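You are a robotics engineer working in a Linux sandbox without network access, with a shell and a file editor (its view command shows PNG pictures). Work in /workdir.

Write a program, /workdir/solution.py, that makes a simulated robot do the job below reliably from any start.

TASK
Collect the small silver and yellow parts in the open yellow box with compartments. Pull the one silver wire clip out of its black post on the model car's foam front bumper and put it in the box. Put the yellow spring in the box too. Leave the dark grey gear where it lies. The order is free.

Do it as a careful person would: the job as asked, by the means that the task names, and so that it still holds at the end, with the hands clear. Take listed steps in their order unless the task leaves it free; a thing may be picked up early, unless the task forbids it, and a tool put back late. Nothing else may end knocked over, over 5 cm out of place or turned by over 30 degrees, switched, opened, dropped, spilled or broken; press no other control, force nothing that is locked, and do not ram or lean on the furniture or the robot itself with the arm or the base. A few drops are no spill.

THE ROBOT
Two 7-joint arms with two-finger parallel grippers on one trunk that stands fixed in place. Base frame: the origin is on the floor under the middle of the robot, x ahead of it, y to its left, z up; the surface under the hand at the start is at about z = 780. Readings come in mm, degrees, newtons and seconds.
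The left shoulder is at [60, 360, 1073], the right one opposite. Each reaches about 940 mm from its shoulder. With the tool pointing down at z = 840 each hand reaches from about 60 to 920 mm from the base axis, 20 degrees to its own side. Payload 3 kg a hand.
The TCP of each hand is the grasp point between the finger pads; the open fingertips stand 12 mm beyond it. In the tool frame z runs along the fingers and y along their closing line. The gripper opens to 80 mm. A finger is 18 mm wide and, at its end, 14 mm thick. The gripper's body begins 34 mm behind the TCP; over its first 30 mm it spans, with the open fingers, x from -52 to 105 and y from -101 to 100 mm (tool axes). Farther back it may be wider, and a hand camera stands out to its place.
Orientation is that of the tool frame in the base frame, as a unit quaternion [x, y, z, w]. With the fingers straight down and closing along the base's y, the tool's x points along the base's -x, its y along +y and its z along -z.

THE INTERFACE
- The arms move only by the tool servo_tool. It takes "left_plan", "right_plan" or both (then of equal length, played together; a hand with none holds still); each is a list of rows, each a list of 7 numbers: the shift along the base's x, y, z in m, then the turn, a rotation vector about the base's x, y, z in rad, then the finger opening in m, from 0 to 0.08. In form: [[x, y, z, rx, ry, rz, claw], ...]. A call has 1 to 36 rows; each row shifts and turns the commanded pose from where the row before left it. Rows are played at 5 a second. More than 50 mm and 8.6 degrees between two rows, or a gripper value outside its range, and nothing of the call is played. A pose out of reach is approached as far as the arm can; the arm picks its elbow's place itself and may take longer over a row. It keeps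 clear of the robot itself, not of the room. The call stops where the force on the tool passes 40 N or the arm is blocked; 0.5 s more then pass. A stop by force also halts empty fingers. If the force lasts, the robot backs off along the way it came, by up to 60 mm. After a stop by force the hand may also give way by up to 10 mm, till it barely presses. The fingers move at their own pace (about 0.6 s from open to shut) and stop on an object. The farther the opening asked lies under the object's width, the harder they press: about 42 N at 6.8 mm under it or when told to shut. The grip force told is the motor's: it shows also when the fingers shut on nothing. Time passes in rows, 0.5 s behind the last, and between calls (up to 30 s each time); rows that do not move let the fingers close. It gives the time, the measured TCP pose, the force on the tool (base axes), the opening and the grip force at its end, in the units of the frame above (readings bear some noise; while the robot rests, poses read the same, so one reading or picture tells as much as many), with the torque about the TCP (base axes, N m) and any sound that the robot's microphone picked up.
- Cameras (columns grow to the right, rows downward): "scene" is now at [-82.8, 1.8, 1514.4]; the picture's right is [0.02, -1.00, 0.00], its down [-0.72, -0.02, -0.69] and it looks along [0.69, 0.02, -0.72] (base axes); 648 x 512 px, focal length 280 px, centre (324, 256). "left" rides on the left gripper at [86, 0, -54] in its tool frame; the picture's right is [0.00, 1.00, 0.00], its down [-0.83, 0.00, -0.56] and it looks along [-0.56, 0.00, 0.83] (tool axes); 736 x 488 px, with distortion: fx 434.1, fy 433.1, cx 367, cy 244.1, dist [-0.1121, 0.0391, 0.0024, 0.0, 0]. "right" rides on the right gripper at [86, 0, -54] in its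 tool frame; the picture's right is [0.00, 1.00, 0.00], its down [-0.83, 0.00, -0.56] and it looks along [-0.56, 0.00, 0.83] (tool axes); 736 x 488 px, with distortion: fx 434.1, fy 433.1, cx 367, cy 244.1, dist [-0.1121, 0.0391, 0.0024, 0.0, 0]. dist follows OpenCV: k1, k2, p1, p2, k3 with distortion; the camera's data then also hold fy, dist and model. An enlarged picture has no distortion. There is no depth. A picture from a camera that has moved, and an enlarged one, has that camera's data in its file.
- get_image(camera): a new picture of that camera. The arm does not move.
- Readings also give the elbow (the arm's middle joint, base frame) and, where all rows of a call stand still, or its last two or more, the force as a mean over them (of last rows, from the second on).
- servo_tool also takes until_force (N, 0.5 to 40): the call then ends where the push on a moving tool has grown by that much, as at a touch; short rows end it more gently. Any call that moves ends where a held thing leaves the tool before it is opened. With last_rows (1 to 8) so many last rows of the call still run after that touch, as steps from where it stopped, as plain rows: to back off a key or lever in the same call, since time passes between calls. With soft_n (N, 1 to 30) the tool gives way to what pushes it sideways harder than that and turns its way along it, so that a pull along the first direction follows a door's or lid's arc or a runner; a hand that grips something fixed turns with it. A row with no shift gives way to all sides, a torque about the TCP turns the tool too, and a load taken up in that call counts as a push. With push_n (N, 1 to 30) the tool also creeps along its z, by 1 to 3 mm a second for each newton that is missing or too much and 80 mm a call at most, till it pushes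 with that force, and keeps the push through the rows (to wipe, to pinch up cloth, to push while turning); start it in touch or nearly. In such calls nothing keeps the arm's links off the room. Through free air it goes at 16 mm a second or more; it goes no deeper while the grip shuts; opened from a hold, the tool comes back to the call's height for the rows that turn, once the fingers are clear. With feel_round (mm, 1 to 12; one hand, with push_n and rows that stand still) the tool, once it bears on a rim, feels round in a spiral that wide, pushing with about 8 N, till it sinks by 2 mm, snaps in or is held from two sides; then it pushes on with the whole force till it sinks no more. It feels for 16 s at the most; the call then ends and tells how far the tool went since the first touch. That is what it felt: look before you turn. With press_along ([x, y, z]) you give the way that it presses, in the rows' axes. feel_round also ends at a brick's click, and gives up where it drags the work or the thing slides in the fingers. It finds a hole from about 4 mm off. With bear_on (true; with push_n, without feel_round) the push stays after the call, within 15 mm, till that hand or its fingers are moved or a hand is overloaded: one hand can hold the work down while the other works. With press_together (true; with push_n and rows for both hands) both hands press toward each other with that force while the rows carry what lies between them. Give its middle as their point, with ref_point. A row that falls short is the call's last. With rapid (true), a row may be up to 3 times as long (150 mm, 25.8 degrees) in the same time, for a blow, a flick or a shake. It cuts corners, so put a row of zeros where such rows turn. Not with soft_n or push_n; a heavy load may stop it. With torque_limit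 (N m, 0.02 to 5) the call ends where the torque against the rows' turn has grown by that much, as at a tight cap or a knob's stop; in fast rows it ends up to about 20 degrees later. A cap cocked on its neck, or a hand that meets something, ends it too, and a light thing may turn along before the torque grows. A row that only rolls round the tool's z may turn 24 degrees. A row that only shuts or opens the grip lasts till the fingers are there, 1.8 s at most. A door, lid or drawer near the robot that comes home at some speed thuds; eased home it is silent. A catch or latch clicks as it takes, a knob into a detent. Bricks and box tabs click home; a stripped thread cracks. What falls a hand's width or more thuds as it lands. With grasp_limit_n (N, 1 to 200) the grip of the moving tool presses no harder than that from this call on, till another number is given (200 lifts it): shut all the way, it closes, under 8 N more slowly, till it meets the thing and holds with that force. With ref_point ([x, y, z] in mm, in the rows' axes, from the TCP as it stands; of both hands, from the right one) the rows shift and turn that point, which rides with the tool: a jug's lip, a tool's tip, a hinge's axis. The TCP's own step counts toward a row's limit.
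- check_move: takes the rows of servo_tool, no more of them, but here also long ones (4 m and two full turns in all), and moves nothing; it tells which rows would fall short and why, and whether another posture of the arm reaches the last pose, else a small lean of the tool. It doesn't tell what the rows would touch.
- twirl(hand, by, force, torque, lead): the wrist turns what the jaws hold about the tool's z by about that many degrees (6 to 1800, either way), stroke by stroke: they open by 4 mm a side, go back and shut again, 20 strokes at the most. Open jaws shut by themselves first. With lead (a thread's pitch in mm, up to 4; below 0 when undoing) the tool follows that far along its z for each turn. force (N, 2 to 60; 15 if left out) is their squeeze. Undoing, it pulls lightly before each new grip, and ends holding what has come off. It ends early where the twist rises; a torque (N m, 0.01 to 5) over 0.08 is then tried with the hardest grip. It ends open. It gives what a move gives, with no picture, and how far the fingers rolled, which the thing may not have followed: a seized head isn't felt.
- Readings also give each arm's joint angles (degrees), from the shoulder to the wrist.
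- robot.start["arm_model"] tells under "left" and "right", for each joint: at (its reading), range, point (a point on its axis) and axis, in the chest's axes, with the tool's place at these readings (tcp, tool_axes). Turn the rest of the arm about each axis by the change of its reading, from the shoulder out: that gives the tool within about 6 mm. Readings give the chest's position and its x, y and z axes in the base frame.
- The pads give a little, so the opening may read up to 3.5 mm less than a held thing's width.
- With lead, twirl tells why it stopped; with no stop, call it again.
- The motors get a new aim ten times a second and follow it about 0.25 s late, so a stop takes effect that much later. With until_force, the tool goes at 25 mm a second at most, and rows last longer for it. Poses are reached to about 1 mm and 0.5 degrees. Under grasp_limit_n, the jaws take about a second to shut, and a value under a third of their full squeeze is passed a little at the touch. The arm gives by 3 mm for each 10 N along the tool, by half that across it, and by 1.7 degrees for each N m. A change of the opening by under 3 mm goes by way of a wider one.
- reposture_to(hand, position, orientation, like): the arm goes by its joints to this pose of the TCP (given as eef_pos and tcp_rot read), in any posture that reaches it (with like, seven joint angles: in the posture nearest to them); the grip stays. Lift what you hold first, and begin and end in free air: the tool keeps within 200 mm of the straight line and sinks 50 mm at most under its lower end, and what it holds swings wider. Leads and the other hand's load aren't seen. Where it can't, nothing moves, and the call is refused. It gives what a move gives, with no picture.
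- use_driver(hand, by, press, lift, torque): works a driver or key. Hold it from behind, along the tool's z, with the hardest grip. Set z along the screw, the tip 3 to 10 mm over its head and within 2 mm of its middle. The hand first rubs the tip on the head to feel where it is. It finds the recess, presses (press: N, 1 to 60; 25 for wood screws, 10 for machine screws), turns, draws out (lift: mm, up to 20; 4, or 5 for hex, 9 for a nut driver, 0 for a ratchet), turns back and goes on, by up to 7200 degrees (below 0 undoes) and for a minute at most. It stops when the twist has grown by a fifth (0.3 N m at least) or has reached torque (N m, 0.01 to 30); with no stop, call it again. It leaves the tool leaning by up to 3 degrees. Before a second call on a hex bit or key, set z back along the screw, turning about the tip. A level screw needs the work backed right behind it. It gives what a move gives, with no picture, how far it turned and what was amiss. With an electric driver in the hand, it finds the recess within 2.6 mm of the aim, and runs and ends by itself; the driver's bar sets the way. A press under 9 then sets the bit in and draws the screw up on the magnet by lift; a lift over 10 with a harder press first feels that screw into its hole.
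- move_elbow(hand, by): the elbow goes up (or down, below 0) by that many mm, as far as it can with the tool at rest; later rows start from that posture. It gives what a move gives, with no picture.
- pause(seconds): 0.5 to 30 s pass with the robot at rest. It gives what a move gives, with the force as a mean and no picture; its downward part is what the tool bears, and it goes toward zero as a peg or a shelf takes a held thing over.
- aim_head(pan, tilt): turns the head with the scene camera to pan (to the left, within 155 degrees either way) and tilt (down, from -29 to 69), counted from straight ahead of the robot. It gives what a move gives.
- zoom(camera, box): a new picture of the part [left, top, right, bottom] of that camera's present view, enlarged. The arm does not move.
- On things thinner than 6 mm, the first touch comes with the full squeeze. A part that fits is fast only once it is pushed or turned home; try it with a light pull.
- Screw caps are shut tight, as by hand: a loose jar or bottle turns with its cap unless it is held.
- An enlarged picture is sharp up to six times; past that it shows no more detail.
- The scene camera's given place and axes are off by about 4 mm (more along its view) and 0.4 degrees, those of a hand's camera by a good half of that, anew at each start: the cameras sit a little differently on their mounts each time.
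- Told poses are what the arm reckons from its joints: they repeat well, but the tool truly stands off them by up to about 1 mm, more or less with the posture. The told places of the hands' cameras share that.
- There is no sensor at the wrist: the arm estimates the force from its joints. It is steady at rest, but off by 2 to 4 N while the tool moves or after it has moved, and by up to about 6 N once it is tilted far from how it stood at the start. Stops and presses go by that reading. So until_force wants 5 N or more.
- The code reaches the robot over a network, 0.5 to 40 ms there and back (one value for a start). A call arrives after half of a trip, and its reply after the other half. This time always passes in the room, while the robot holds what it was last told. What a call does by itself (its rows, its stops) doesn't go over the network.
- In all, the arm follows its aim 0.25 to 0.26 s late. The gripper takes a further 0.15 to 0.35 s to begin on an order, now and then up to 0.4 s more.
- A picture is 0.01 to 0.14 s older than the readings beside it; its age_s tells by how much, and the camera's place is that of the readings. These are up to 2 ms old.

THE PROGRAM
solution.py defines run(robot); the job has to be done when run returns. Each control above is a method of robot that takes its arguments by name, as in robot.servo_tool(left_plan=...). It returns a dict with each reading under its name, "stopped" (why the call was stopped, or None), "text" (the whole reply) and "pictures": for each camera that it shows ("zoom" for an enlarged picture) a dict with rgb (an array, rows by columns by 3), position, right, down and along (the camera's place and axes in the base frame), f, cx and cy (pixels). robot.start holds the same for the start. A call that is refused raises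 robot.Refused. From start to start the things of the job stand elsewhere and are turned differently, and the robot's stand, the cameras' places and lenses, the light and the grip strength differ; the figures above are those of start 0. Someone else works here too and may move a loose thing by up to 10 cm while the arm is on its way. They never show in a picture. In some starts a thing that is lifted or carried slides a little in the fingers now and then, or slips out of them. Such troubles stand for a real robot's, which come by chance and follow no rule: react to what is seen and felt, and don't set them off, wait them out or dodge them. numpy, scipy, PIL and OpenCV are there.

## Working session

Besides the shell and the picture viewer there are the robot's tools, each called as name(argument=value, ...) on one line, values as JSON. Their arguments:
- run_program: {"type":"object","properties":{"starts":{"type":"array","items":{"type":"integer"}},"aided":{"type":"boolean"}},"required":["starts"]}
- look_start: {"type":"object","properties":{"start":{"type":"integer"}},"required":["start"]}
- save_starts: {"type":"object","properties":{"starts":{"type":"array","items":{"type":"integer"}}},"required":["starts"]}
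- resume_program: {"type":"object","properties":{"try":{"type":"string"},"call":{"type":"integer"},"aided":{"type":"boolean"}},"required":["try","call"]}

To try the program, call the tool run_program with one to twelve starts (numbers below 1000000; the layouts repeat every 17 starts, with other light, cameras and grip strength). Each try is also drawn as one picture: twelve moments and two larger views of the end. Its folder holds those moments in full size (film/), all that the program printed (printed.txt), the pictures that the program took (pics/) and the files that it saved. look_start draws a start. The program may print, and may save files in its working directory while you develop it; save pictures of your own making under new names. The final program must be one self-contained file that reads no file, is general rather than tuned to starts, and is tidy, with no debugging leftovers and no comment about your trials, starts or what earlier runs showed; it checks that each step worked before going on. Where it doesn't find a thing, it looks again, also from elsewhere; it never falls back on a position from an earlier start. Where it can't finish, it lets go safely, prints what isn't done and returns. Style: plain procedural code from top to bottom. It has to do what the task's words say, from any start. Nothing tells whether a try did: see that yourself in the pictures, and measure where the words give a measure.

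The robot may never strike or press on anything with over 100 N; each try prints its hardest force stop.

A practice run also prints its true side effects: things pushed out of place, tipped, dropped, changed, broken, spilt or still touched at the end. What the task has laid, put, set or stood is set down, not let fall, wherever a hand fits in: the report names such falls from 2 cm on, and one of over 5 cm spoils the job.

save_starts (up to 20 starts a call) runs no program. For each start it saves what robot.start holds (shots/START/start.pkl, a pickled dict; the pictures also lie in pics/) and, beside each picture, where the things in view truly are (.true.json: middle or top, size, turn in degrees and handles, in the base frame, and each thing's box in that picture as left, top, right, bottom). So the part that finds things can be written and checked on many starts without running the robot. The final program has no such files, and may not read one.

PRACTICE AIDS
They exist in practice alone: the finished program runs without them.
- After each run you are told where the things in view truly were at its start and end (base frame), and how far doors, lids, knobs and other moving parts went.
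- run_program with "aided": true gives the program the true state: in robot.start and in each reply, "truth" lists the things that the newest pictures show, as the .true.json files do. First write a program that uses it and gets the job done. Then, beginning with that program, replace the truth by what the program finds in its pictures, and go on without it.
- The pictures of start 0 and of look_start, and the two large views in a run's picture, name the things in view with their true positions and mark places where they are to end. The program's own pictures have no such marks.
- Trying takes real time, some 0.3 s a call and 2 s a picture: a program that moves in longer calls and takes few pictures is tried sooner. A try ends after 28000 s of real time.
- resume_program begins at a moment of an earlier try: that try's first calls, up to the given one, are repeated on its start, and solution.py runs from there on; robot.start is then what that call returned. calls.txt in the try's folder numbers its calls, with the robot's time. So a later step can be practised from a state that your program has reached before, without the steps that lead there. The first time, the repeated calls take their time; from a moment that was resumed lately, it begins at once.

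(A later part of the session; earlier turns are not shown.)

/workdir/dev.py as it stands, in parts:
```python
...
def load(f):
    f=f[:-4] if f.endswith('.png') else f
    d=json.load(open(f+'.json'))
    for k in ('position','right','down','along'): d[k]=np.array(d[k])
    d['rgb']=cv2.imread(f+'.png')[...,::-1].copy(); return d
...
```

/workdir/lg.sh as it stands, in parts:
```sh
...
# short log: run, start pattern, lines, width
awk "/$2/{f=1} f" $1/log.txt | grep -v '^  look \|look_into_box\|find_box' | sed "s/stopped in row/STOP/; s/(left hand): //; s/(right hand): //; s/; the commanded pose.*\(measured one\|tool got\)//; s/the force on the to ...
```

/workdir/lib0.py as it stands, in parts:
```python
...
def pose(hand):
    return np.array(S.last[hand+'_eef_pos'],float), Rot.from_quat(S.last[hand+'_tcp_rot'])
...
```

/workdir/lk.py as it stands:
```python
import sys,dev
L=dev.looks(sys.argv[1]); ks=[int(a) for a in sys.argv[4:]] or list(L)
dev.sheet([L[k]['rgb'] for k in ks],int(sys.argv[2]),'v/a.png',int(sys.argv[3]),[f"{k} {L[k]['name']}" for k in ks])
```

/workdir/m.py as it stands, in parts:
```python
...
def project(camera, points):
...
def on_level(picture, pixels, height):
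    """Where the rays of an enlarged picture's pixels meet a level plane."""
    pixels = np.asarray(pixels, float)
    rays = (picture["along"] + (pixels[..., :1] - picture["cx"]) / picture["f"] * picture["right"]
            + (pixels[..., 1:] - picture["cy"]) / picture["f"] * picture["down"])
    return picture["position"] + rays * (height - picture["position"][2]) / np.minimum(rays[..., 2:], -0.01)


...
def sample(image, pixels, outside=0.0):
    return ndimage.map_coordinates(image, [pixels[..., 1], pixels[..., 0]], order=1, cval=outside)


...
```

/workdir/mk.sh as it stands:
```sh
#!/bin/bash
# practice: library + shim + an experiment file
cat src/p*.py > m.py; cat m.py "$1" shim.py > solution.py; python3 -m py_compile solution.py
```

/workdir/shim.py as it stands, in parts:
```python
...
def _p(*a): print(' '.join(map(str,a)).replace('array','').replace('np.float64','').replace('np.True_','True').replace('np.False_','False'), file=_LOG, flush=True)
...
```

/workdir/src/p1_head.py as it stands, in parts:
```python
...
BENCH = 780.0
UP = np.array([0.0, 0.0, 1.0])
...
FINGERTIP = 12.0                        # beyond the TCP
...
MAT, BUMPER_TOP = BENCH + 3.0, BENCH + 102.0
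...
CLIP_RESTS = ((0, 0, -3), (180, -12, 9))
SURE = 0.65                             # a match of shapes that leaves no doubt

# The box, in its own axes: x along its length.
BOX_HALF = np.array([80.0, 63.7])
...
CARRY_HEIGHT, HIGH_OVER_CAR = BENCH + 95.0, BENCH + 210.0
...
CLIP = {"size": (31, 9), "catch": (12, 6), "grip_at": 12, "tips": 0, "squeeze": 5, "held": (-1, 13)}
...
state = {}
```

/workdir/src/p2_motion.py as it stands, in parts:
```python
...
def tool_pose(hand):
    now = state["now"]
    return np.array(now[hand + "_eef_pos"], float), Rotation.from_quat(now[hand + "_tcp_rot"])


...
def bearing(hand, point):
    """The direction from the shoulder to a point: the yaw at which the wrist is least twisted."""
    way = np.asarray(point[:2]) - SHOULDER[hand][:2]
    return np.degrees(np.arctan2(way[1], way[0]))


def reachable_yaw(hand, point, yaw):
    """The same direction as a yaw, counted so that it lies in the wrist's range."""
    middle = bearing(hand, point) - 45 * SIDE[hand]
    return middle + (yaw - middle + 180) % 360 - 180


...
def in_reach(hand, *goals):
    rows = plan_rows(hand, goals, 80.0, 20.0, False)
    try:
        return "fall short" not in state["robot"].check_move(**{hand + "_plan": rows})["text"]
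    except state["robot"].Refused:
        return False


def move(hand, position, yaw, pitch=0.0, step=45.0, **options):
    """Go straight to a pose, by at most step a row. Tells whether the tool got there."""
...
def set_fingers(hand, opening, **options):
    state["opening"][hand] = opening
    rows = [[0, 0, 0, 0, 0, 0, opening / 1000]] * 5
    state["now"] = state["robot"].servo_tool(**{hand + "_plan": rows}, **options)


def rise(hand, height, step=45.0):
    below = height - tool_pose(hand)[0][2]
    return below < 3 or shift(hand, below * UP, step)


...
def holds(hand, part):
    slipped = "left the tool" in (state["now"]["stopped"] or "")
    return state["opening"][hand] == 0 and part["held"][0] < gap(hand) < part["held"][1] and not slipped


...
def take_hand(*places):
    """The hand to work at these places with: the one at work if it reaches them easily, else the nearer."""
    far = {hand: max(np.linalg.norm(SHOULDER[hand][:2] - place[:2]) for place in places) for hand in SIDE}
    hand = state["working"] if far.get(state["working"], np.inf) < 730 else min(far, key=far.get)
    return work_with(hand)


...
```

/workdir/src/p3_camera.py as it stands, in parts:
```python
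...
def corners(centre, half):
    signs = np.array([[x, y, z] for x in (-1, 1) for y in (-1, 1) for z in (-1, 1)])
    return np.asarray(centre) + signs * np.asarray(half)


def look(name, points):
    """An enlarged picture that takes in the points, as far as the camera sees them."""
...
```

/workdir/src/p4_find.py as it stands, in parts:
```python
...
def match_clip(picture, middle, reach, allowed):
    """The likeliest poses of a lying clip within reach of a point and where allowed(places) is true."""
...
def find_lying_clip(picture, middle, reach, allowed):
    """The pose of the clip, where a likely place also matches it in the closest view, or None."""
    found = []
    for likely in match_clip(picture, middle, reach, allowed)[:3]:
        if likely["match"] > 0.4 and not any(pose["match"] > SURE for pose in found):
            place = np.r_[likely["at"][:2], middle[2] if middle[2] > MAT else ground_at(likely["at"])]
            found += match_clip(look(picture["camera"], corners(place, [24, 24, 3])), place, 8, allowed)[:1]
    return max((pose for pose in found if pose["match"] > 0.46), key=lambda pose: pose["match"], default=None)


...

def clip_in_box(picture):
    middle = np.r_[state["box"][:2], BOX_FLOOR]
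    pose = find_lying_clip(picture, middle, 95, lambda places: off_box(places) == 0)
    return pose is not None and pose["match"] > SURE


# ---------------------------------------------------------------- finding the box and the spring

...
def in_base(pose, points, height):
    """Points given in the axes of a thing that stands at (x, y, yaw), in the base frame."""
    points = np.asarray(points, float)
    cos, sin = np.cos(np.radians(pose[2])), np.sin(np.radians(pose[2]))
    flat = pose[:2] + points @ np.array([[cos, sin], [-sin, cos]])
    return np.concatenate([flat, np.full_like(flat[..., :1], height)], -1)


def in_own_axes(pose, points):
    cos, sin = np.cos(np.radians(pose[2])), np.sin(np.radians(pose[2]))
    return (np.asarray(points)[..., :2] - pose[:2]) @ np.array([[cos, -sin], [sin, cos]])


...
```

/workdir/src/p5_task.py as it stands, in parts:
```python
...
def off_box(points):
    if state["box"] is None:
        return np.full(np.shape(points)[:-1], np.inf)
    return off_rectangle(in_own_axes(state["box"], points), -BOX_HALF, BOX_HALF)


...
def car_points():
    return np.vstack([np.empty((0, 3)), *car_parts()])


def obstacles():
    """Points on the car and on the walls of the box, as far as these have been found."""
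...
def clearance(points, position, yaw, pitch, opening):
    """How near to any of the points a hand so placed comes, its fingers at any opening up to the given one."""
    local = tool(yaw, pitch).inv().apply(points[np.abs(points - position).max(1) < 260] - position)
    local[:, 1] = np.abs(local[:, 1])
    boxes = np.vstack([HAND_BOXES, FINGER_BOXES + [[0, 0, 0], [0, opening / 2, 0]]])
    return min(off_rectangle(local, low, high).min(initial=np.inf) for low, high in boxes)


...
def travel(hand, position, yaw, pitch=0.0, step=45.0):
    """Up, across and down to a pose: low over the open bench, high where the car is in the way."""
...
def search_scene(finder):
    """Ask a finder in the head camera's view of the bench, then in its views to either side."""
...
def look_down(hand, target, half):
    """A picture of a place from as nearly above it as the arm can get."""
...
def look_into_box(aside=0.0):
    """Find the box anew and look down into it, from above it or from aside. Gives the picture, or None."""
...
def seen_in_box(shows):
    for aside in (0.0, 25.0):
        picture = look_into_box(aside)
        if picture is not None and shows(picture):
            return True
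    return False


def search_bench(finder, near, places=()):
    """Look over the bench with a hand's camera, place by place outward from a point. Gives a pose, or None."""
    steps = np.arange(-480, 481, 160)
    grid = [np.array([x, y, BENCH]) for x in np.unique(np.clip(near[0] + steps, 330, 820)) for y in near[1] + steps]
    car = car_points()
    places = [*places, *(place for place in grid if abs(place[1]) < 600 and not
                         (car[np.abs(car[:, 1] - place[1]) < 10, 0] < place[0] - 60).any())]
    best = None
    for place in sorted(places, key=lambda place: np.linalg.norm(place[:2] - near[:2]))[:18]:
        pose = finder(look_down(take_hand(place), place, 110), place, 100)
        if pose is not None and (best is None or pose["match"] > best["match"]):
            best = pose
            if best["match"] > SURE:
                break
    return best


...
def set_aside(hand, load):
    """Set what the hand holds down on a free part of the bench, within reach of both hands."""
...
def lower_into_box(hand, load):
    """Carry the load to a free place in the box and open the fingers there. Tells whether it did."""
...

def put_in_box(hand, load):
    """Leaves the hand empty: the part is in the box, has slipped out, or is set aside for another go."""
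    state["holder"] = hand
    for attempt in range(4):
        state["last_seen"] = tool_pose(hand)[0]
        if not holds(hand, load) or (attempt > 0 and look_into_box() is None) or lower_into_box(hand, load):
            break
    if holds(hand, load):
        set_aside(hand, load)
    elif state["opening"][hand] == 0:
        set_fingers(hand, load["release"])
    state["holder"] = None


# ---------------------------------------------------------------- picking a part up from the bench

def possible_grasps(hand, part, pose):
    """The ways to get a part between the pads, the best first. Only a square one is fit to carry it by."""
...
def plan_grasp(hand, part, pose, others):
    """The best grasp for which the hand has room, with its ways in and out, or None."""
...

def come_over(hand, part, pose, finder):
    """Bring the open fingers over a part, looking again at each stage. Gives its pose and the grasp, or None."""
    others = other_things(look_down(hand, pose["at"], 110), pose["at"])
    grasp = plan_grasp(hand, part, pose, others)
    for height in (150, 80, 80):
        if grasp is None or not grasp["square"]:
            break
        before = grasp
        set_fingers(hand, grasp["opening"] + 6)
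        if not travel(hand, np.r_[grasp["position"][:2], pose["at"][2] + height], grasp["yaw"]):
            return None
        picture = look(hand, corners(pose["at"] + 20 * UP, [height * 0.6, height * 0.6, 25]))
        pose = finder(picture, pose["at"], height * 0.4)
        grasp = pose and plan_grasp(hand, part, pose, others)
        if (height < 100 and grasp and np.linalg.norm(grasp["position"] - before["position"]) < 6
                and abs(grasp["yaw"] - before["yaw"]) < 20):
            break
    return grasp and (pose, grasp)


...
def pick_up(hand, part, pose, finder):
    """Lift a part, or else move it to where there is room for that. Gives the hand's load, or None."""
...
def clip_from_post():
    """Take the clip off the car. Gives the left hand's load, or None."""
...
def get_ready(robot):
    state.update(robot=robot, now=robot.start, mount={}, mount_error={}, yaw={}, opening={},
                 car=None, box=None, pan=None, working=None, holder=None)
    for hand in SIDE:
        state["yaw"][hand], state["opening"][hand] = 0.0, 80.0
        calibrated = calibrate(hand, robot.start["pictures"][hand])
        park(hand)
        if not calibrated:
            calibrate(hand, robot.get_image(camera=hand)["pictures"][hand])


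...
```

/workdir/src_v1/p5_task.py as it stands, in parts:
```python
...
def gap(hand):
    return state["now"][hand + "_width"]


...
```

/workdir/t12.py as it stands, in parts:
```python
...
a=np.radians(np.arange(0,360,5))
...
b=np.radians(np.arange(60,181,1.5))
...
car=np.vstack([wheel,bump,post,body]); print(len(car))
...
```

```bash
cd /workdir && f(){ grep -v "check left\|check right\|^  look \|find_box\|look_into" $1/log.txt | sed "s/stopped in row/STOP/; s/(left hand): //; s/(right hand): //; s/; the commanded pose.*//; s/the force on the tool changed by as much as was asked/touch/; s/'//g; s/  */ /g; s/\([0-9]\.[0-9]\)[0-9]\{4,\}/\1/g"; }; f runs/036_start29 | sed -n 19,62p | cut -c1-170; echo ....; f runs/036_start29 | grep -c "plan_grasp -> None"; echo; f runs/036_start33 | sed -n 19,52p | cut -c1-170
```

```text
#29 t47.2 l n5 [753.2, 88.3, 917.1] F [1.6, 0.0, -1.1] w 8.8 20.3 q7 30.3 
#30 t48.7 l n5 [745.1, 88.3, 917.0] F [1.8, 0.1, -0.7] w 8.8 21.1 q7 30.5 
#31 t50.2 l n5 [736.8, 88.7, 917.1] F [0.7, 0.7, 0.8] w 8.8 20.3 q7 30.9 
#32 t52.5 l n9 [682.3, 193.7, 922.5] F [0.4, -1.0, 0.0] w 8.8 20.4 q7 23.1 
#33 t54.2 l n6 [571.8, 195.3, 877.7] F [2.1, 0.5, -0.3] w 8.8 20.7 q7 30.7 
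 pull_clip -> True 46.8s
 plan_spot -> (([468.9, -49. , 804.5]), (-102.7)) 1.4s
#35 t58.2 l n21 [499.5, 23.2, 875.1] F [-0.4, 0.0, -0.8] w 0.0 27.1 q7 -25.1 STOP 15 the held thing left the tool
 lower_into_box -> False 9.6s
#36 t59.7 l n5 [499.8, 24.6, 875.1] F [-0.5, -0.7, -0.5] w 15.0 0.0 q7 -25.2 
#38 t62.0 l n9 [455.7, -47.4, 994.8] F [1.1, -0.6, -0.9] w 15.0 0.0 q7 7.0 
 match_clip -> [(0.49, ([488.5, -34.6]), (186.0), (-3.0)), (0.42, ([402.1, 5.8]), (246.0), (9.0)), (0.42, ([367.3, -7. ]), (150.0), (9.0))] 1.3s
 match_clip -> [(0.46, ([490.1, -33.8]), (6.0), (-3.0))] 0.1s
 match_clip -> [(0.32, ([400.1, -1.8]), (54.0), (9.0))] 0.1s
 match_clip -> [(0.31, ([366.1, -7. ]), (144.0), (9.0))] 0.1s
 clip_in_box -> False 20.5s
#48 t69.0 l n2 [486.6, -25.0, 995.0] F [-0.2, -1.6, -1.1] w 15.0 0.2 q7 6.8 
 match_clip -> [(0.5, ([489.8, -37.7]), (192.0), (-3.0)), (0.46, ([449.4, -27.3]), (144.0), (9.0)), (0.46, ([361. , -6.9]), (336.0), (9.0))] 1.2s
 match_clip -> [(0.49, ([489.4, -37.3]), (192.0), (-3.0))] 0.1s
 match_clip -> [(0.39, ([446.2, -26.5]), (144.0), (9.0))] 0.1s
 match_clip -> [(0.25, ([363.4, -6.9]), (186.0), (-3.0))] 0.1s
 clip_in_box -> False 16.6s
#58 t76.1 l n2 [530.4, -0.3, 991.4] F [0.7, -1.7, 0.1] w 15.0 0.0 q7 6.5 
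 match_clip -> [(0.55, ([525.1, 4. ]), (60.0), (-3.0)), (0.32, ([547.9, 67.2]), (282.0), (-3.0)), (0.25, ([545.9, -59.6]), (288.0), (-3.0))] 1.4s
 match_clip -> [(0.76, ([525.9, 4.4]), (60.0), (-3.0))] 0.1s
 clip_on_bench -> {at: ([525.9, 4.4, 780. ]), yaw: (60.0), high_at: (-3.0), match: (0.7)} 9.5s
#64 t80.5 l n2 [556.2, -19.0, 991.9] F [0.7, -1.1, -0.9] w 15.0 0.0 q7 7.1 
 plan_grasp -> {position: ([535.9, 4.4, 792. ]), yaw: (5.6e-14), pitch: 0, opening: (45.3), square: False, kind: (300, 0), tips: 0, lead: ([0., 0., 0.]), way_out: ([ 30.6
#68 t83.7 l n5 [556.3, -18.8, 991.7] F [0.7, -1.0, -0.6] w 45.1 0.0 q7 7.1 
#69 t86.2 l n10 [536.5, 3.5, 874.3] F [0.8, -0.7, 1.3] w 45.1 0.1 q7 43.1 
#70 t87.1 l n2 [536.2, 4.6, 842.9] F [-0.4, -1.2, 1.5] w 45.1 0.0 q7 43.9 
#71 t90.0 l n12 [535.6, 4.7, 795.3] F [-0.1, 0.1, 1.0] w 45.1 0.0 q7 45.2 
#72 t92.1 l n8 [535.6, 4.8, 791.5] F [0.1, 0.1, 1.2] w 45.1 0.0 q7 45.5 STOP 8 touch
#73 t96.4 l n5 [535.7, 5.0, 791.5] F [0.1, 0.1, 0.6] w 0.0 7.0 q7 45.5 
#74 t97.1 l n1 [535.9, 5.0, 795.8] F [0.1, 0.6, -0.9] w 0.0 6.5 q7 45.4 
#75 t101.0 l n17 [566.8, -70.1, 795.1] F [-0.3, 0.6, -0.1] w 0.0 6.6 q7 48.0 
#76 t101.7 l n1 [566.0, -69.5, 794.5] F [-0.2, -0.1, 0.7] w 0.0 6.8 q7 48.1 
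#77 t103.4 l n5 [566.1, -69.3, 794.5] F [-0.1, 0.2, 0.6] w 19.9 0.1 q7 48.1 
#78 t105.7 l n9 [566.3, -69.8, 875.2] F [0.0, 0.6, -1.4] w 19.9 0.1 q7 46.9 
#80 t108.2 l n10 [576.4, -56.8, 992.2] F [0.6, -1.9, -1.3] w 19.9 0.1 q7 5.8 
 match_clip -> [(0.89, ([517.8, 0.6]), (84.0), (-3.0)), (0.32, ([548.6, 43.8]), (282.0), (-3.0)), (0.26, ([ 616.6, -132.2]), (318.0), (-3.0))] 1.4s
 match_clip -> [(0.87, ([518.2, 0.2]), (84.0), (-3.0))] 0.1s
 clip_on_bench -> {at: ([518.2, 0.2, 780. ]), yaw: (84.0), high_at: (-3.0), match: (0.8)} 6.1s
#86 t112.7 l n2 [548.9, -23.6, 990.5] F [2.9, -2.4, -0.7] w 19.9 0.0 q7 5.9 
....
11

#29 t45.6 l n5 [752.5, 87.9, 918.2] F [1.1, 0.3, -1.3] w 8.7 16.7 q7 33.6 
#30 t47.1 l n5 [744.7, 87.9, 918.2] F [0.5, -0.5, -0.9] w 8.7 16.6 q7 34.0 
#31 t48.6 l n5 [736.1, 88.0, 918.2] F [-1.2, -0.8, 0.7] w 8.7 17.2 q7 35.4 
#32 t50.9 l n9 [681.1, 193.7, 924.0] F [0.3, -1.5, -0.6] w 8.7 16.7 q7 27.2 
#33 t52.4 l n6 [611.5, 193.4, 896.1] F [0.1, -0.1, 1.2] w 0.0 0.0 q7 32.3 STOP 5 the held thing left the tool
 pull_clip -> True 46.9s
#34 t53.9 l n5 [611.8, 193.2, 895.2] F [0.2, -0.5, 0.5] w 15.1 0.0 q7 32.5 
#36 t57.2 l n14 [385.5, -43.9, 995.3] F [-0.8, 0.4, -0.3] w 15.1 0.0 q7 8.2 
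 match_clip -> [(0.52, ([371.2, -76.2]), (300.0), (-3.0)), (0.48, ([349.6, 46.6]), (84.0), (9.0)), (0.42, ([358., -3.]), (84.0), (9.0))] 1.3s
 match_clip -> [(0.35, ([371.2, -73.4]), (306.0), (-3.0))] 0.1s
 match_clip -> [(0.36, ([350. , 44.2]), (84.0), (9.0))] 0.1s
 match_clip -> [(0.32, ([359.2, -9. ]), (78.0), (9.0))] 0.1s
 clip_in_box -> False 20.5s
#46 t64.3 l n2 [414.6, -63.0, 995.1] F [-3.0, 0.6, 0.4] w 15.1 0.0 q7 9.4 
 match_clip -> [(0.52, ([414.1, 9.2]), (90.0), (-3.0)), (0.44, ([368.1, -79.2]), (120.0), (-3.0)), (0.44, ([355.3, -1.2]), (84.0), (9.0))] 1.4s
 match_clip -> [(0.34, ([414.9, 8.8]), (90.0), (9.0))] 0.1s
 match_clip -> [(0.45, ([370.1, -75.2]), (294.0), (-3.0))] 0.1s
 match_clip -> [(0.48, ([356.5, -1.6]), (84.0), (9.0))] 0.2s
 clip_in_box -> False 17.1s
#56 t73.3 l n12 [648.7, 181.5, 990.9] F [-2.4, -0.6, 0.1] w 15.1 0.1 q7 6.5 
 match_clip -> [(0.94, ([680.3, 129.4]), (138.0), (9.0)), (0.32, ([671.5, 284.2]), (24.0), (-3.0)), (0.28, ([629.9, 285. ]), (156.0), (-3.0))] 1.9s
 match_clip -> [(0.97, ([679.5, 131. ]), (138.0), (9.0))] 0.1s
 clip_on_bench -> {at: ([679.5, 131. , 783. ]), yaw: (138.0), high_at: (9.0), match: (0.9)} 7.0s
#63 t78.4 l n3 [703.9, 121.3, 1004.6] F [-2.4, 1.1, -0.1] w 15.1 0.1 q7 7.0 
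 plan_grasp -> {position: ([667.6, 141.7, 795. ]), yaw: (-42.0), pitch: 0, opening: (23.0), square: True, kind: (180, 0), tips: 0, lead: ([0., 0., 0.]), way_out: ([-30.6,
#67 t81.5 l n5 [703.7, 121.3, 1004.9] F [-1.3, 0.1, 0.4] w 29.0 0.1 q7 7.1 
#68 t83.2 l n6 [667.6, 141.6, 933.3] F [0.0, -0.9, 0.3] w 29.0 0.0 q7 -12.8 
 match_clip -> [(0.98, ([679.1, 131. ]), (144.0), (9.0)), (0.12, ([735.1, 148.2]), (198.0), (9.0)), (0.1, ([685.9, 190.6]), (108.0), (9.0))] 0.6s
 match_clip -> [(0.97, ([679.5, 130.6]), (138.0), (9.0))] 0.1s
 clip_on_bench -> {at: ([679.5, 130.6, 783. ]), yaw: (138.0), high_at: (9.0), match: (0.9)} 6.7s
 plan_grasp -> {position: ([667.6, 141.3, 795. ]), yaw: (-41.9), pitch: 0, opening: (23.0), square: True, kind: (180, 0), tips: 0, lead: ([0., 0., 0.]), way_out: ([-30.6,
#74 t87.6 l n5 [667.6, 141.7, 933.4] F [-0.3, -1.2, -0.1] w 29.0 0.1 q7 -12.7 
#75 t88.5 l n2 [667.8, 141.6, 875.3] F [-1.0, -1.0, 0.6] w 29.0 0.0 q7 -10.7 
#76 t89.2 l n1 [667.1, 140.7, 862.9] F [-0.5, 0.3, 0.5] w 29.0 0.1 q7 -10.5 
```

```bash
cd /workdir && f(){ grep -v "check left\|check right\|find_box\|look_into" $1/log.txt | sed "s/stopped in row/STOP/; s/(left hand): //; s/(right hand): //; s/; the commanded pose.*//; s/the force on the tool changed by as much as was asked/touch/; s/'//g; s/  */ /g; s/\([0-9]\.[0-9]\)[0-9]\{4,\}/\1/g"; }; f runs/036_start33 | awk '/^#76 /{f=1} f' | grep -v "^#" | head -60 | cut -c1-130; grep -n "lower_into\|left the tool\|pull_clip\|clip_in_box\|clip_on_bench -> {" runs/036_start33/log.txt | cut -c1-110
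```

```text
 look left 78
 match_clip -> [(0.97, ([679.1, 130.6]), (138.0), (9.0))] 0.5s
 look left 80
 match_clip -> [(0.78, ([678.3, 131. ]), (144.0), (9.0))] 0.1s
 clip_on_bench -> {at: ([678.3, 131. , 783. ]), yaw: (144.0), high_at: (9.0), match: (0.7)} 7.2s
 plan_grasp -> {position: ([665.4, 140.4, 795. ]), yaw: (-35.9), pitch: 0, opening: (23.0), square: True, kind: (180, 0), tips: 0,
 look left 89
 match_clip -> [(0.14, ([676.7, 104.6]), (186.0), (9.0)), (0.1, ([685.1, 157. ]), (108.0), (9.0))] 0.2s
 clip_on_bench -> None 0.2s
 plan_spot -> (([326.8, -59.7, 797.5]), (9.7)) 1.4s
 look left 93
 lower_into_box -> True 29.3s
 look left 101
 match_clip -> [(0.65, ([370. , -72.8]), (300.0), (-3.0)), (0.44, ([349.6, 46.4]), (84.0), (9.0)), (0.43, ([358.4, -3.2]), (84.0),
 look left 103
 match_clip -> [(0.47, ([370. , -72.8]), (306.0), (-3.0))] 0.1s
 look left 105
 match_clip -> [(0.37, ([350. , 44.8]), (84.0), (9.0))] 0.1s
 look left 107
 match_clip -> [(0.33, ([358. , -2.8]), (84.0), (9.0))] 0.1s
 clip_in_box -> False 14.5s
 look left 111
 match_clip -> [(0.67, ([368. , -74.2]), (300.0), (-3.0)), (0.5, ([355.2, -1.4]), (84.0), (9.0)), (0.5, ([358.8, -33.8]), (72.0), 
 look left 113
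 match_clip -> [(0.58, ([367.2, -73. ]), (294.0), (9.0))] 0.1s
 look left 115
 match_clip -> [(0.44, ([356.4, -1.8]), (84.0), (9.0))] 0.1s
 look left 117
 match_clip -> [(0.41, ([356. , -34.2]), (246.0), (9.0))] 0.1s
 clip_in_box -> False 15.5s
 look left 121
 match_clip -> [(0.22, ([606.2, 66. ]), (108.0), (-3.0)), (0.22, ([605.8, 207.6]), (108.0), (-3.0)), (0.21, ([606.2, 166.4]), (252
 clip_on_bench -> None 2.3s
 look left 127
 match_clip -> [(0.35, ([785. , 85.5]), (252.0), (9.0)), (0.28, ([824.2, 74.3]), (156.0), (9.0)), (0.23, ([777.8, 135.5]), (174.0)
 clip_on_bench -> None 2.3s
 look left 131
 match_clip -> [(0.38, ([547.8, 186.4]), (276.0), (9.0)), (0.36, ([547.4, 225.2]), (276.0), (9.0)), (0.26, ([549. , 114.8]), (72.0
 clip_on_bench -> None 2.6s
 look left 137
 match_clip -> [(0.41, ([685.8, -34. ]), (246.0), (-3.0)), (0.3, ([730.6, -66.4]), (198.0), (-3.0)), (0.23, ([605.8, -44. ]), (108
 look left 139
 match_clip -> [(0.42, ([683., -32.]), (234.0), (9.0))] 0.1s
 clip_on_bench -> None 5.7s
 look left 143
 match_clip -> [(0.38, ([737.4, 381.6]), (150.0), (9.0)), (0.37, ([761.8, 261.6]), (336.0), (9.0)), (0.32, ([708.6, 279.2]), (324.
 clip_on_bench -> None 1.4s
 look left 149
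 match_clip -> [(0.4, ([757.6, 261.2]), (336.0), (9.0)), (0.34, ([806.8, 266.8]), (354.0), (9.0)), (0.33, ([820.4, 300.4]), (162.0
 clip_on_bench -> None 2.1s
 look left 153
 match_clip -> [(0.44, ([547. , 13.6]), (270.0), (-3.0)), (0.43, ([547. , 52.4]), (90.0), (9.0)), (0.24, ([546.6, -82.8]), (288.0)
 look left 155
 match_clip -> [(0.5, ([547. , 5.6]), (90.0), (9.0))] 0.1s
 look left 157
 match_clip -> [(0.54, ([547., 60.]), (90.0), (9.0))] 0.1s
 clip_on_bench -> {at: ([547., 60., 780.]), yaw: (90.0), high_at: (9.0), match: (0.5)} 9.2s
 look left 161
 match_clip -> [(0.43, ([547. , 384.8]), (270.0), (-3.0)), (0.38, ([547. , 341.2]), (90.0), (9.0)), (0.27, ([548.2, 263.6]), (282.
 look left 163
33:#33 t52.4 l n6 [611.5, 193.4, 896.1] F [0.1, -0.1, 1.2] w 0.0 0.0 q7 32.3 stopped in row 5 (left hand): the
34:  pull_clip -> True 46.9s
47:  clip_in_box -> False 20.5s
59:  clip_in_box -> False 17.1s
65:  clip_on_bench -> {'at': ([679.5, 131. , 783. ]), 'yaw': (138.0), 'high_at': (9.0), 'match': (0.9740337133
76:  clip_on_bench -> {'at': ([679.5, 130.6, 783. ]), 'yaw': (138.0), 'high_at': (9.0), 'match': (0.9733645915
85:  clip_on_bench -> {'at': ([678.3, 131. , 783. ]), 'yaw': (144.0), 'high_at': (9.0), 'match': (0.7812124490
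104:  lower_into_box -> True 29.3s
116:  clip_in_box -> False 14.5s
128:  clip_in_box -> False 15.5s
168:  clip_on_bench -> {'at': ([547.,  60., 780.]), 'yaw': (90.0), 'high_at': (9.0), 'match': (0.5393821001052
174:  clip_on_bench -> {'at': ([546.6, 378.8, 780. ]), 'yaw': (90.0), 'high_at': (9.0), 'match': (0.5381652712
204:  clip_on_bench -> {'at': ([799.6, 525.6, 780. ]), 'yaw': (96.0), 'high_at': (9.0), 'match': (0.5197924375
225:  clip_on_bench -> {'at': ([545., 552., 780.]), 'yaw': (258.0), 'high_at': (9.0), 'match': (0.507578909397
254:  clip_on_bench -> {'at': ([547.4,   1.6, 780. ]), 'yaw': (90.0), 'high_at': (9.0), 'match': (0.4881727099
441:  clip_in_box -> False 11.8s
453:  clip_in_box -> False 12.1s
588:  clip_in_box -> False 10.3s
600:  clip_in_box -> False 9.6s
634:  lower_into_box -> True 23.0s
```

```bash
cd /workdir && python3 lk.py runs/036_start33 3 480 93 101 103 111 113 && cp v/a.png v/b.png && python3 lk.py runs/036_start29 3 480 $(grep "look left" runs/036_start29/log.txt | awk '$3>55 && $3<90{print $3}' | sed -n '2p;4p;6p') && python3 -c "
import cv2,numpy as np
cv2.imwrite('v/a.png',np.vstack([cv2.imread('v/b.png'),cv2.imread('v/a.png')]))"
```

```text
(no output)
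```

View /workdir/v/a.png

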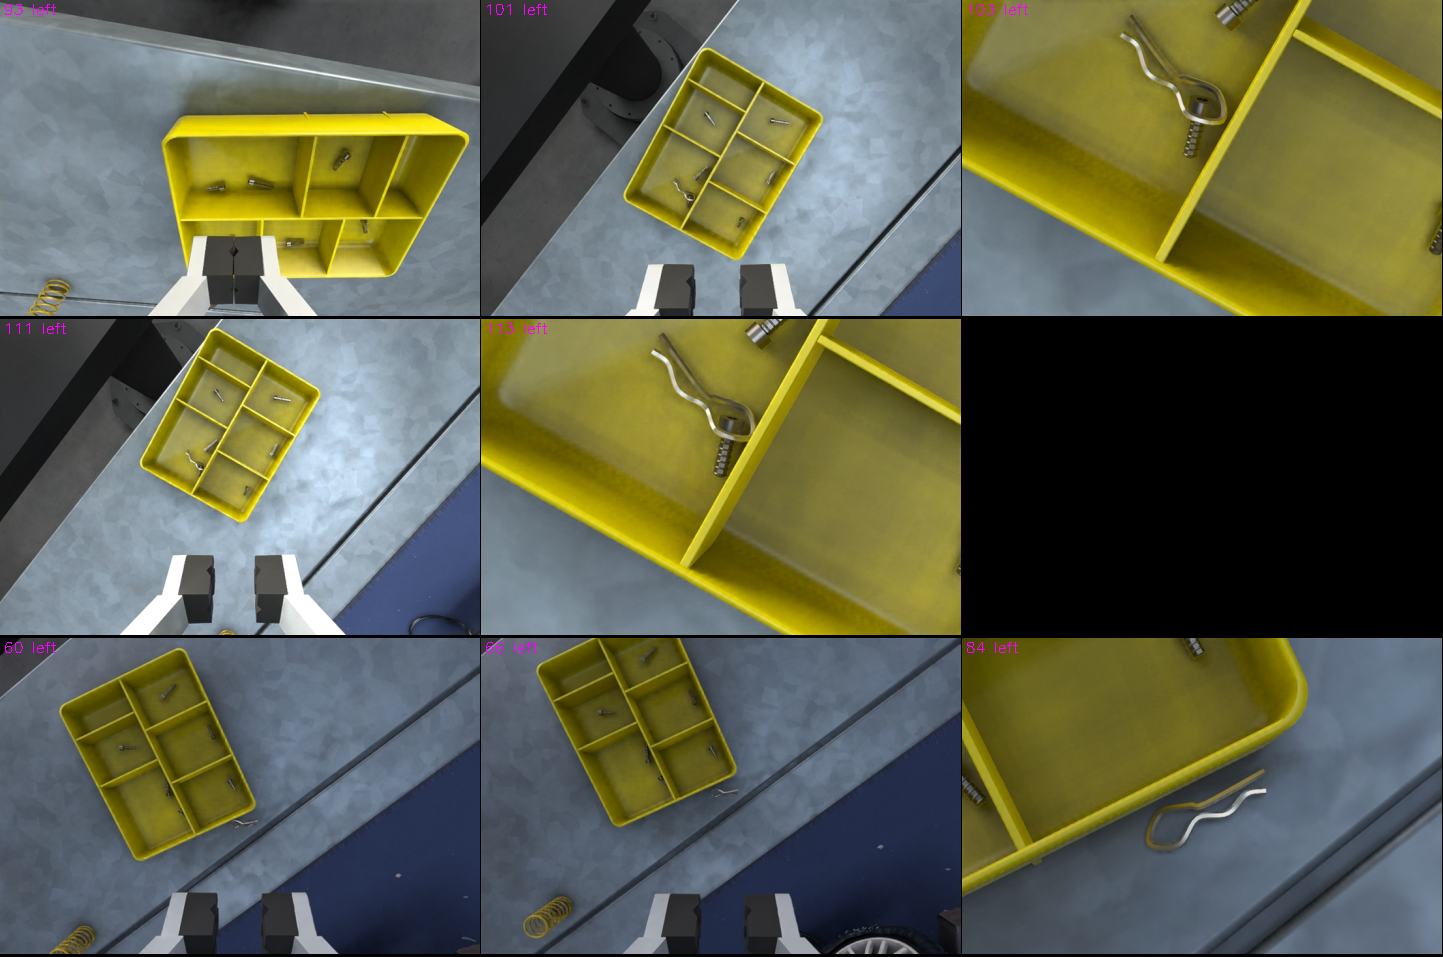

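```bash
cd /workdir && cat > t21.py <<'E'
import glob,re,numpy as np
T=[];F=[]
for r in sorted(glob.glob('runs/03[456]_start*')+glob.glob('runs/020_start*')):
    L=[l for l in open(r+'/log.txt').read().split('\n') if not l.startswith('  look')]
    for i,l in enumerate(L):
        if l.startswith('  clip_in_box'):
            j=i-1
            while L[j].startswith('  match_clip'): j-=1
            ms=[[float(x) for x in re.findall(r"\((-?[01]\.\d+), \(\[",m)] for m in L[j+1:i]]
            (T if 'True' in l else F).append((r[5:8]+r[-2:],ms[0][:2],[m[0] for m in ms[1:] if m]))
print('T',sorted((t[1][0],max(t[2])) for t in T))
print('second',max(t[1][1] for t in T))
for f in F: print(f)
E
python3 t21.py; cat > t22.py <<'E'
import dev,m,numpy as np,cv2,pickle
from m import *
for r,k in (('runs/036_start33',101),('runs/036_start39',None),('runs/036_start34',None),('runs/036_start37',None)):
    import glob
    fs=sorted(glob.glob(r+'/look*.pkl'))
    for f in fs:
        q=pickle.load(open(f,'rb'))
        if q['name']!='scene' and q['car'] is not None: break
    q['rgb']=cv2.imdecode(q['rgb'],1)[...,::-1].copy()
    c=on_level(q,np.array(q['rgb'].shape[1::-1])/2,780)
    xs=np.arange(240,360,2.)
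    for dy in (-110,110):
        v=sample(q['rgb'].mean(2),project(q,np.c_[xs,0*xs+c[1]+dy,0*xs+780]))
        print(r[-2:],q['car']['hub'][0].round(),xs[np.argmax(np.diff(v))],v[::5].astype(int))
E
python3 t22.py
```

```text
T [(0.52, 0.55), (0.68, 0.8), (0.74, 0.71), (0.74, 0.81), (0.76, 0.89), (0.77, 0.69), (0.82, 0.87), (0.85, 0.86), (0.86, 0.88), (0.86, 0.89), (0.86, 0.93), (0.87, 0.85), (0.88, 0.89), (0.9, 0.85), (0.9, 0.86), (0.9, 0.91), (0.9, 0.93), (0.9, 0.94), (0.9, 0.96), (0.91, 0.94), (0.93, 0.92), (0.93, 0.96), (0.94, 0.92), (0.94, 0.93), (0.94, 0.95), (0.96, 0.91), (0.98, 0.96)]
second 0.62
('02018', [0.35, 0.34], [])
('02018', [0.35, 0.34], [])
('02019', [0.32, 0.31], [])
('02019', [0.38, 0.33], [0.53])
('02025', [0.42, 0.34], [0.36])
('02025', [0.44, 0.37], [0.46])
('03419', [0.4, 0.39], [])
('03419', [0.48, 0.36], [0.44])
('03428', [0.5, 0.39], [0.34])
('03428', [0.48, 0.43], [0.43, 0.26, 0.21])
('03629', [0.49, 0.42], [0.46, 0.32, 0.31])
('03629', [0.5, 0.46], [0.49, 0.39, 0.25])
('03633', [0.52, 0.48], [0.35, 0.36, 0.32])
('03633', [0.52, 0.44], [0.34, 0.45, 0.48])
('03633', [0.65, 0.44], [0.47, 0.37, 0.33])
('03633', [0.67, 0.5], [0.58, 0.44, 0.41])
('03633', [0.58, 0.47], [0.35, 0.39, 0.34])
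('03633', [0.68, 0.51], [0.65, 0.33, 0.43])
('03633', [0.53, 0.5], [0.47, 0.36, 0.33])
('03633', [0.6, 0.48], [0.54, 0.4, 0.39])
('03635', [0.43, 0.39], [0.22])
('03635', [0.49, 0.4], [0.39])
('03637', [0.46, 0.4], [0.39, 0.28])
('03637', [0.41, 0.37], [0.39])
33 697.0 246.0 [  0  69  71  70 129 130 129 136 136 138 143 146]
33 697.0 274.0 [ 67  66  73  68 120 121 115 125 129 135 140 143]
39 699.0 274.0 [ 72  73  74  74 136 135 128 134 134 139 144 147]
39 699.0 274.0 [ 87  91  95  98 129 130 130 138 134 142 139 152]
34 640.0 274.0 [100 103  99  99 104 106 106 106 109 110 107 105]
34 640.0 264.0 [  0   0   0 101 102  98 106 115 111 123 119 121]
37 753.0 302.0 [  0   0   0   0   0   0   0  81  85 111 107 111]
37 753.0 324.0 [ 98  95  94  93  92  96  89  87  94 107 107 106]
```

```bash
cd /workdir && cp -r src src_v5 && python3 - <<'E'
p='src/p4_find.py'
s=open(p).read()
s=s.replace('''            found += match_clip(look(picture["camera"], corners(place, [24, 24, 3])), place, 8, allowed)[:1]
''','''            pose = match_clip(look(picture["camera"], corners(place, [24, 24, 3])), place, 8, allowed)[0]
            found.append({**pose, "match": max(pose["match"], (pose["match"] + likely["match"]) / 2)})
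''')
s=s.replace('''def clip_in_box(picture):
''','''def clip_in_box(picture, least_match=SURE):
''').replace('''    return pose is not None and pose["match"] > SURE


# ---------------------------------------------------------------- finding the box''','''    return pose is not None and pose["match"] > least_match


# ---------------------------------------------------------------- finding the box''')
open(p,'w').write(s)

p='src/p1_head.py'
s=open(p).read()
s=s.replace('''SURE = 0.65                             # a match of shapes that leaves no doubt
''','''SURE, LIKELY = 0.65, 0.55               # matches of shapes: one that leaves no doubt, one that bears out a belief
''')
open(p,'w').write(s)

p='src/p5_task.py'
s=open(p).read()
old=s[s.index('def put_in_box'):s.index('# ---------------------------------------------------------------- picking a part up')]
new='''def put_in_box(hand, load):
    """Tells whether the part was let go in the box; if not, it has slipped out or is set aside for another go."""
    state["holder"], lowered = hand, False
    for attempt in range(4):
        state["last_seen"] = tool_pose(hand)[0]
        if not holds(hand, load) or (attempt > 0 and look_into_box() is None):
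            break
        lowered = lower_into_box(hand, load)
    if holds(hand, load):
        set_aside(hand, load)
    elif state["opening"][hand] == 0:
        set_fingers(hand, load["release"])
    state["holder"] = None
    return lowered


'''
s=s.replace(old,new)
s=s.replace('''            put_in_box(hand, load)
            if seen_in_box(clip_in_box):
                return True
''','''            least_match = LIKELY if put_in_box(hand, load) else SURE
            if seen_in_box(lambda picture: clip_in_box(picture, least_match)):
                return True
''')
s=s.replace('''def come_over(hand''','''def nudge_box(hand, point):
    """Slide the box a little away from a point that is too close to its wall for the fingers."""
    box = state["box"]
    local = in_own_axes(box, point)
    axis = np.argmax(np.abs(local) - BOX_HALF)
    outward = np.sign(local) * np.eye(2)[axis]
    start, end = (in_base(box, outward * (BOX_HALF + by), BENCH + 16 + FINGERTIP) for by in (22, -11))
    ahead = bearing(hand, start)
    yaw = ahead + (box[2] + 90 * axis - ahead + 90) % 180 - 90
    state["nudges"] += 1
    set_fingers(hand, 20)
    if travel(hand, start + 40 * UP, yaw) and move(hand, start, yaw, step=4, until_force=5):
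        move(hand, end, yaw, step=3, until_force=8)
        move(hand, start, yaw, step=10)
    rise(hand, CARRY_HEIGHT, 15)
    look_into_box()


def come_over(hand''')
s=s.replace('''    grasp = plan_grasp(hand, part, pose, others)
    for height in (150, 80, 80):
''','''    grasp = plan_grasp(hand, part, pose, others)
    if grasp is None and off_box(pose["at"]) < 25 and state["nudges"] < 2:
        nudge_box(hand, pose["at"])
    for height in (150, 80, 80):
''')
s=s.replace("car=None, box=None, pan=None, working=None, holder=None)","car=None, box=None, pan=None, working=None, holder=None, nudges=0)")
s=s.replace('''    places = [*places, *(place for place in grid if abs(place[1]) < 600 and not
                         (car[np.abs(car[:, 1] - place[1]) < 10, 0] < place[0] - 60).any())]
''','''    before_car = [place for place in grid if not (car[np.abs(car[:, 1] - place[1]) < 10, 0] < place[0] - 60).any()]
    round_box = in_base(state["box"], (BOX_HALF + 40) * [[1, 0], [0, 1], [-1, 0], [0, -1]], BENCH)
    places = [place for place in (*places, *before_car, *round_box) if abs(place[1]) < 600]
''').replace("near[:2]))[:18]:","near[:2]))[:22]:")
open(p,'w').write(s)
E
sed -n '/^def put_in_box/,/^# ---/p' src/p5_task.py
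```

```text
def put_in_box(hand, load):
    """Tells whether the part was let go in the box; if not, it has slipped out or is set aside for another go."""
    state["holder"], lowered = hand, False
    for attempt in range(4):
        state["last_seen"] = tool_pose(hand)[0]
        if not holds(hand, load) or (attempt > 0 and look_into_box() is None):
            break
        lowered = lower_into_box(hand, load)
    if holds(hand, load):
        set_aside(hand, load)
    elif state["opening"][hand] == 0:
        set_fingers(hand, load["release"])
    state["holder"] = None
    return lowered


# ---------------------------------------------------------------- picking a part up from the bench
```

```bash
cd /workdir && python3 - <<'E'
p='src/p5_task.py'
s=open(p).read()
s=s.replace('''    state["nudges"] += 1
    set_fingers(hand, 20)
''','''    if clearance(car_points(), start, yaw, 0, 20) < 10:
        return
    state["nudges"] += 1
    set_fingers(hand, 20)
''')
open(p,'w').write(s)
E
cat > e_wall.py <<'E'
def true_of(name):
    return np.array(_T[name][0])
def lay(hand, rng, k):
    box = state["box"]
    for _ in range(200):
        axis = rng.integers(2); out = np.eye(2)[axis] * rng.choice([-1, 1]); along = np.eye(2)[1 - axis]
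        at = in_base(box, out * (BOX_HALF + 42) + along * rng.uniform(-55, 55), BENCH + 17)
        back = in_base(box, -out * (BOX_HALF + 25), BENCH + 28)
        yaw = reachable_yaw(hand, at, box[2] + 90 * (1 - axis) + rng.uniform(-25, 25))
        if abs(yaw - bearing(hand, at)) > 90: yaw = reachable_yaw(hand, at, yaw + 180)
        if at[0] < state["car"]["hub"][0] - 370 or clearance(obstacles(), at, yaw, 0, 20) < 2 or not in_reach(hand, (at, yaw, 0)): continue
        if clearance(car_points(), at, yaw, 0, 20) < 20 or np.linalg.norm((at - true_of('shock spring'))[:2]) < 70: continue
        break
    travel(hand, at, yaw); set_fingers(hand, 20); rise(hand, CARRY_HEIGHT); state["last_seen"] = at
    look_down(hand, at, 100)
    d = off_box(true_of('body clip')) - rng.uniform(0, 9)
    ahead = bearing(hand, back); yaw = ahead + (box[2] + 90 * axis - ahead + 90) % 180 - 90
    if off_box(true_of('body clip')) < 70:
        travel(hand, back, yaw); move(hand, in_base(box, -out * (BOX_HALF + 9 - d), back[2]), yaw, step=4, until_force=8); move(hand, back, yaw); rise(hand, CARRY_HEIGHT)
    state["box"] = None; look_into_box(); state["nudges"] = 0
def run(robot):
    get_ready(robot); state["car"] = search_scene(find_car); look_into_box()
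    rng = np.random.default_rng(int(abs(state["box"][0]) * 1000))
    state["tried"] = []; hand = "left"; load = clip_from_post(); hub = state["car"]["hub"]
    bumper = np.r_[(hub + [50, 90, 0])[:2], BUMPER_TOP]
    for k in range(3):
        kind = 'laid'
        state["last_seen"] = tool_pose(hand)[0]
        if load and holds(hand, load): lay(hand, rng, k)
        else: kind = 'slipped'; look_down(hand, np.r_[state["last_seen"][:2], BENCH], 110)
        _p('CASE', kind, in_own_axes(state["box"], true_of('body clip')), 'yaw to box', round((_T['body clip'][1] - 90 - state["box"][2]) % 180), _T['body clip'][2], 'offbox', round(float(off_box(true_of('body clip')))))
        for n in range(8):
            pose = search_bench(clip_on_bench, state["last_seen"], [bumper])
            if pose is None: _p('RES not found'); return
            err = pose['at'] - true_of('body clip')
            hand = take_hand(pose["at"], state["box"]); _G[0] = None; load = pick_up(hand, CLIP, pose, clip_on_bench)
            _p('RES', err[:2], round(pose['match'], 2), hand, _G[0], load is not None, 'offbox', round(float(off_box(true_of('body clip')))), 'nudges', state["nudges"], state["box"])
            if load is not None: break
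        else: return
    ok = put_in_box(hand, load); _p('RES in box', ok, seen_in_box(clip_in_box), true_of('body clip'))
_G = [None]; _close_on = close_on
def close_on(hand, part, grasp):
    _close_on(hand, part, grasp); _G[0] = (grasp['kind'], round(grasp['opening']), 'lead' * int(grasp['lead'].any()), 'gap', gap(hand), 'dz', round(tool_pose(hand)[0][2] - grasp['position'][2], 1))
E
./mk.sh e_wall.py
```

```text
(no output)
```

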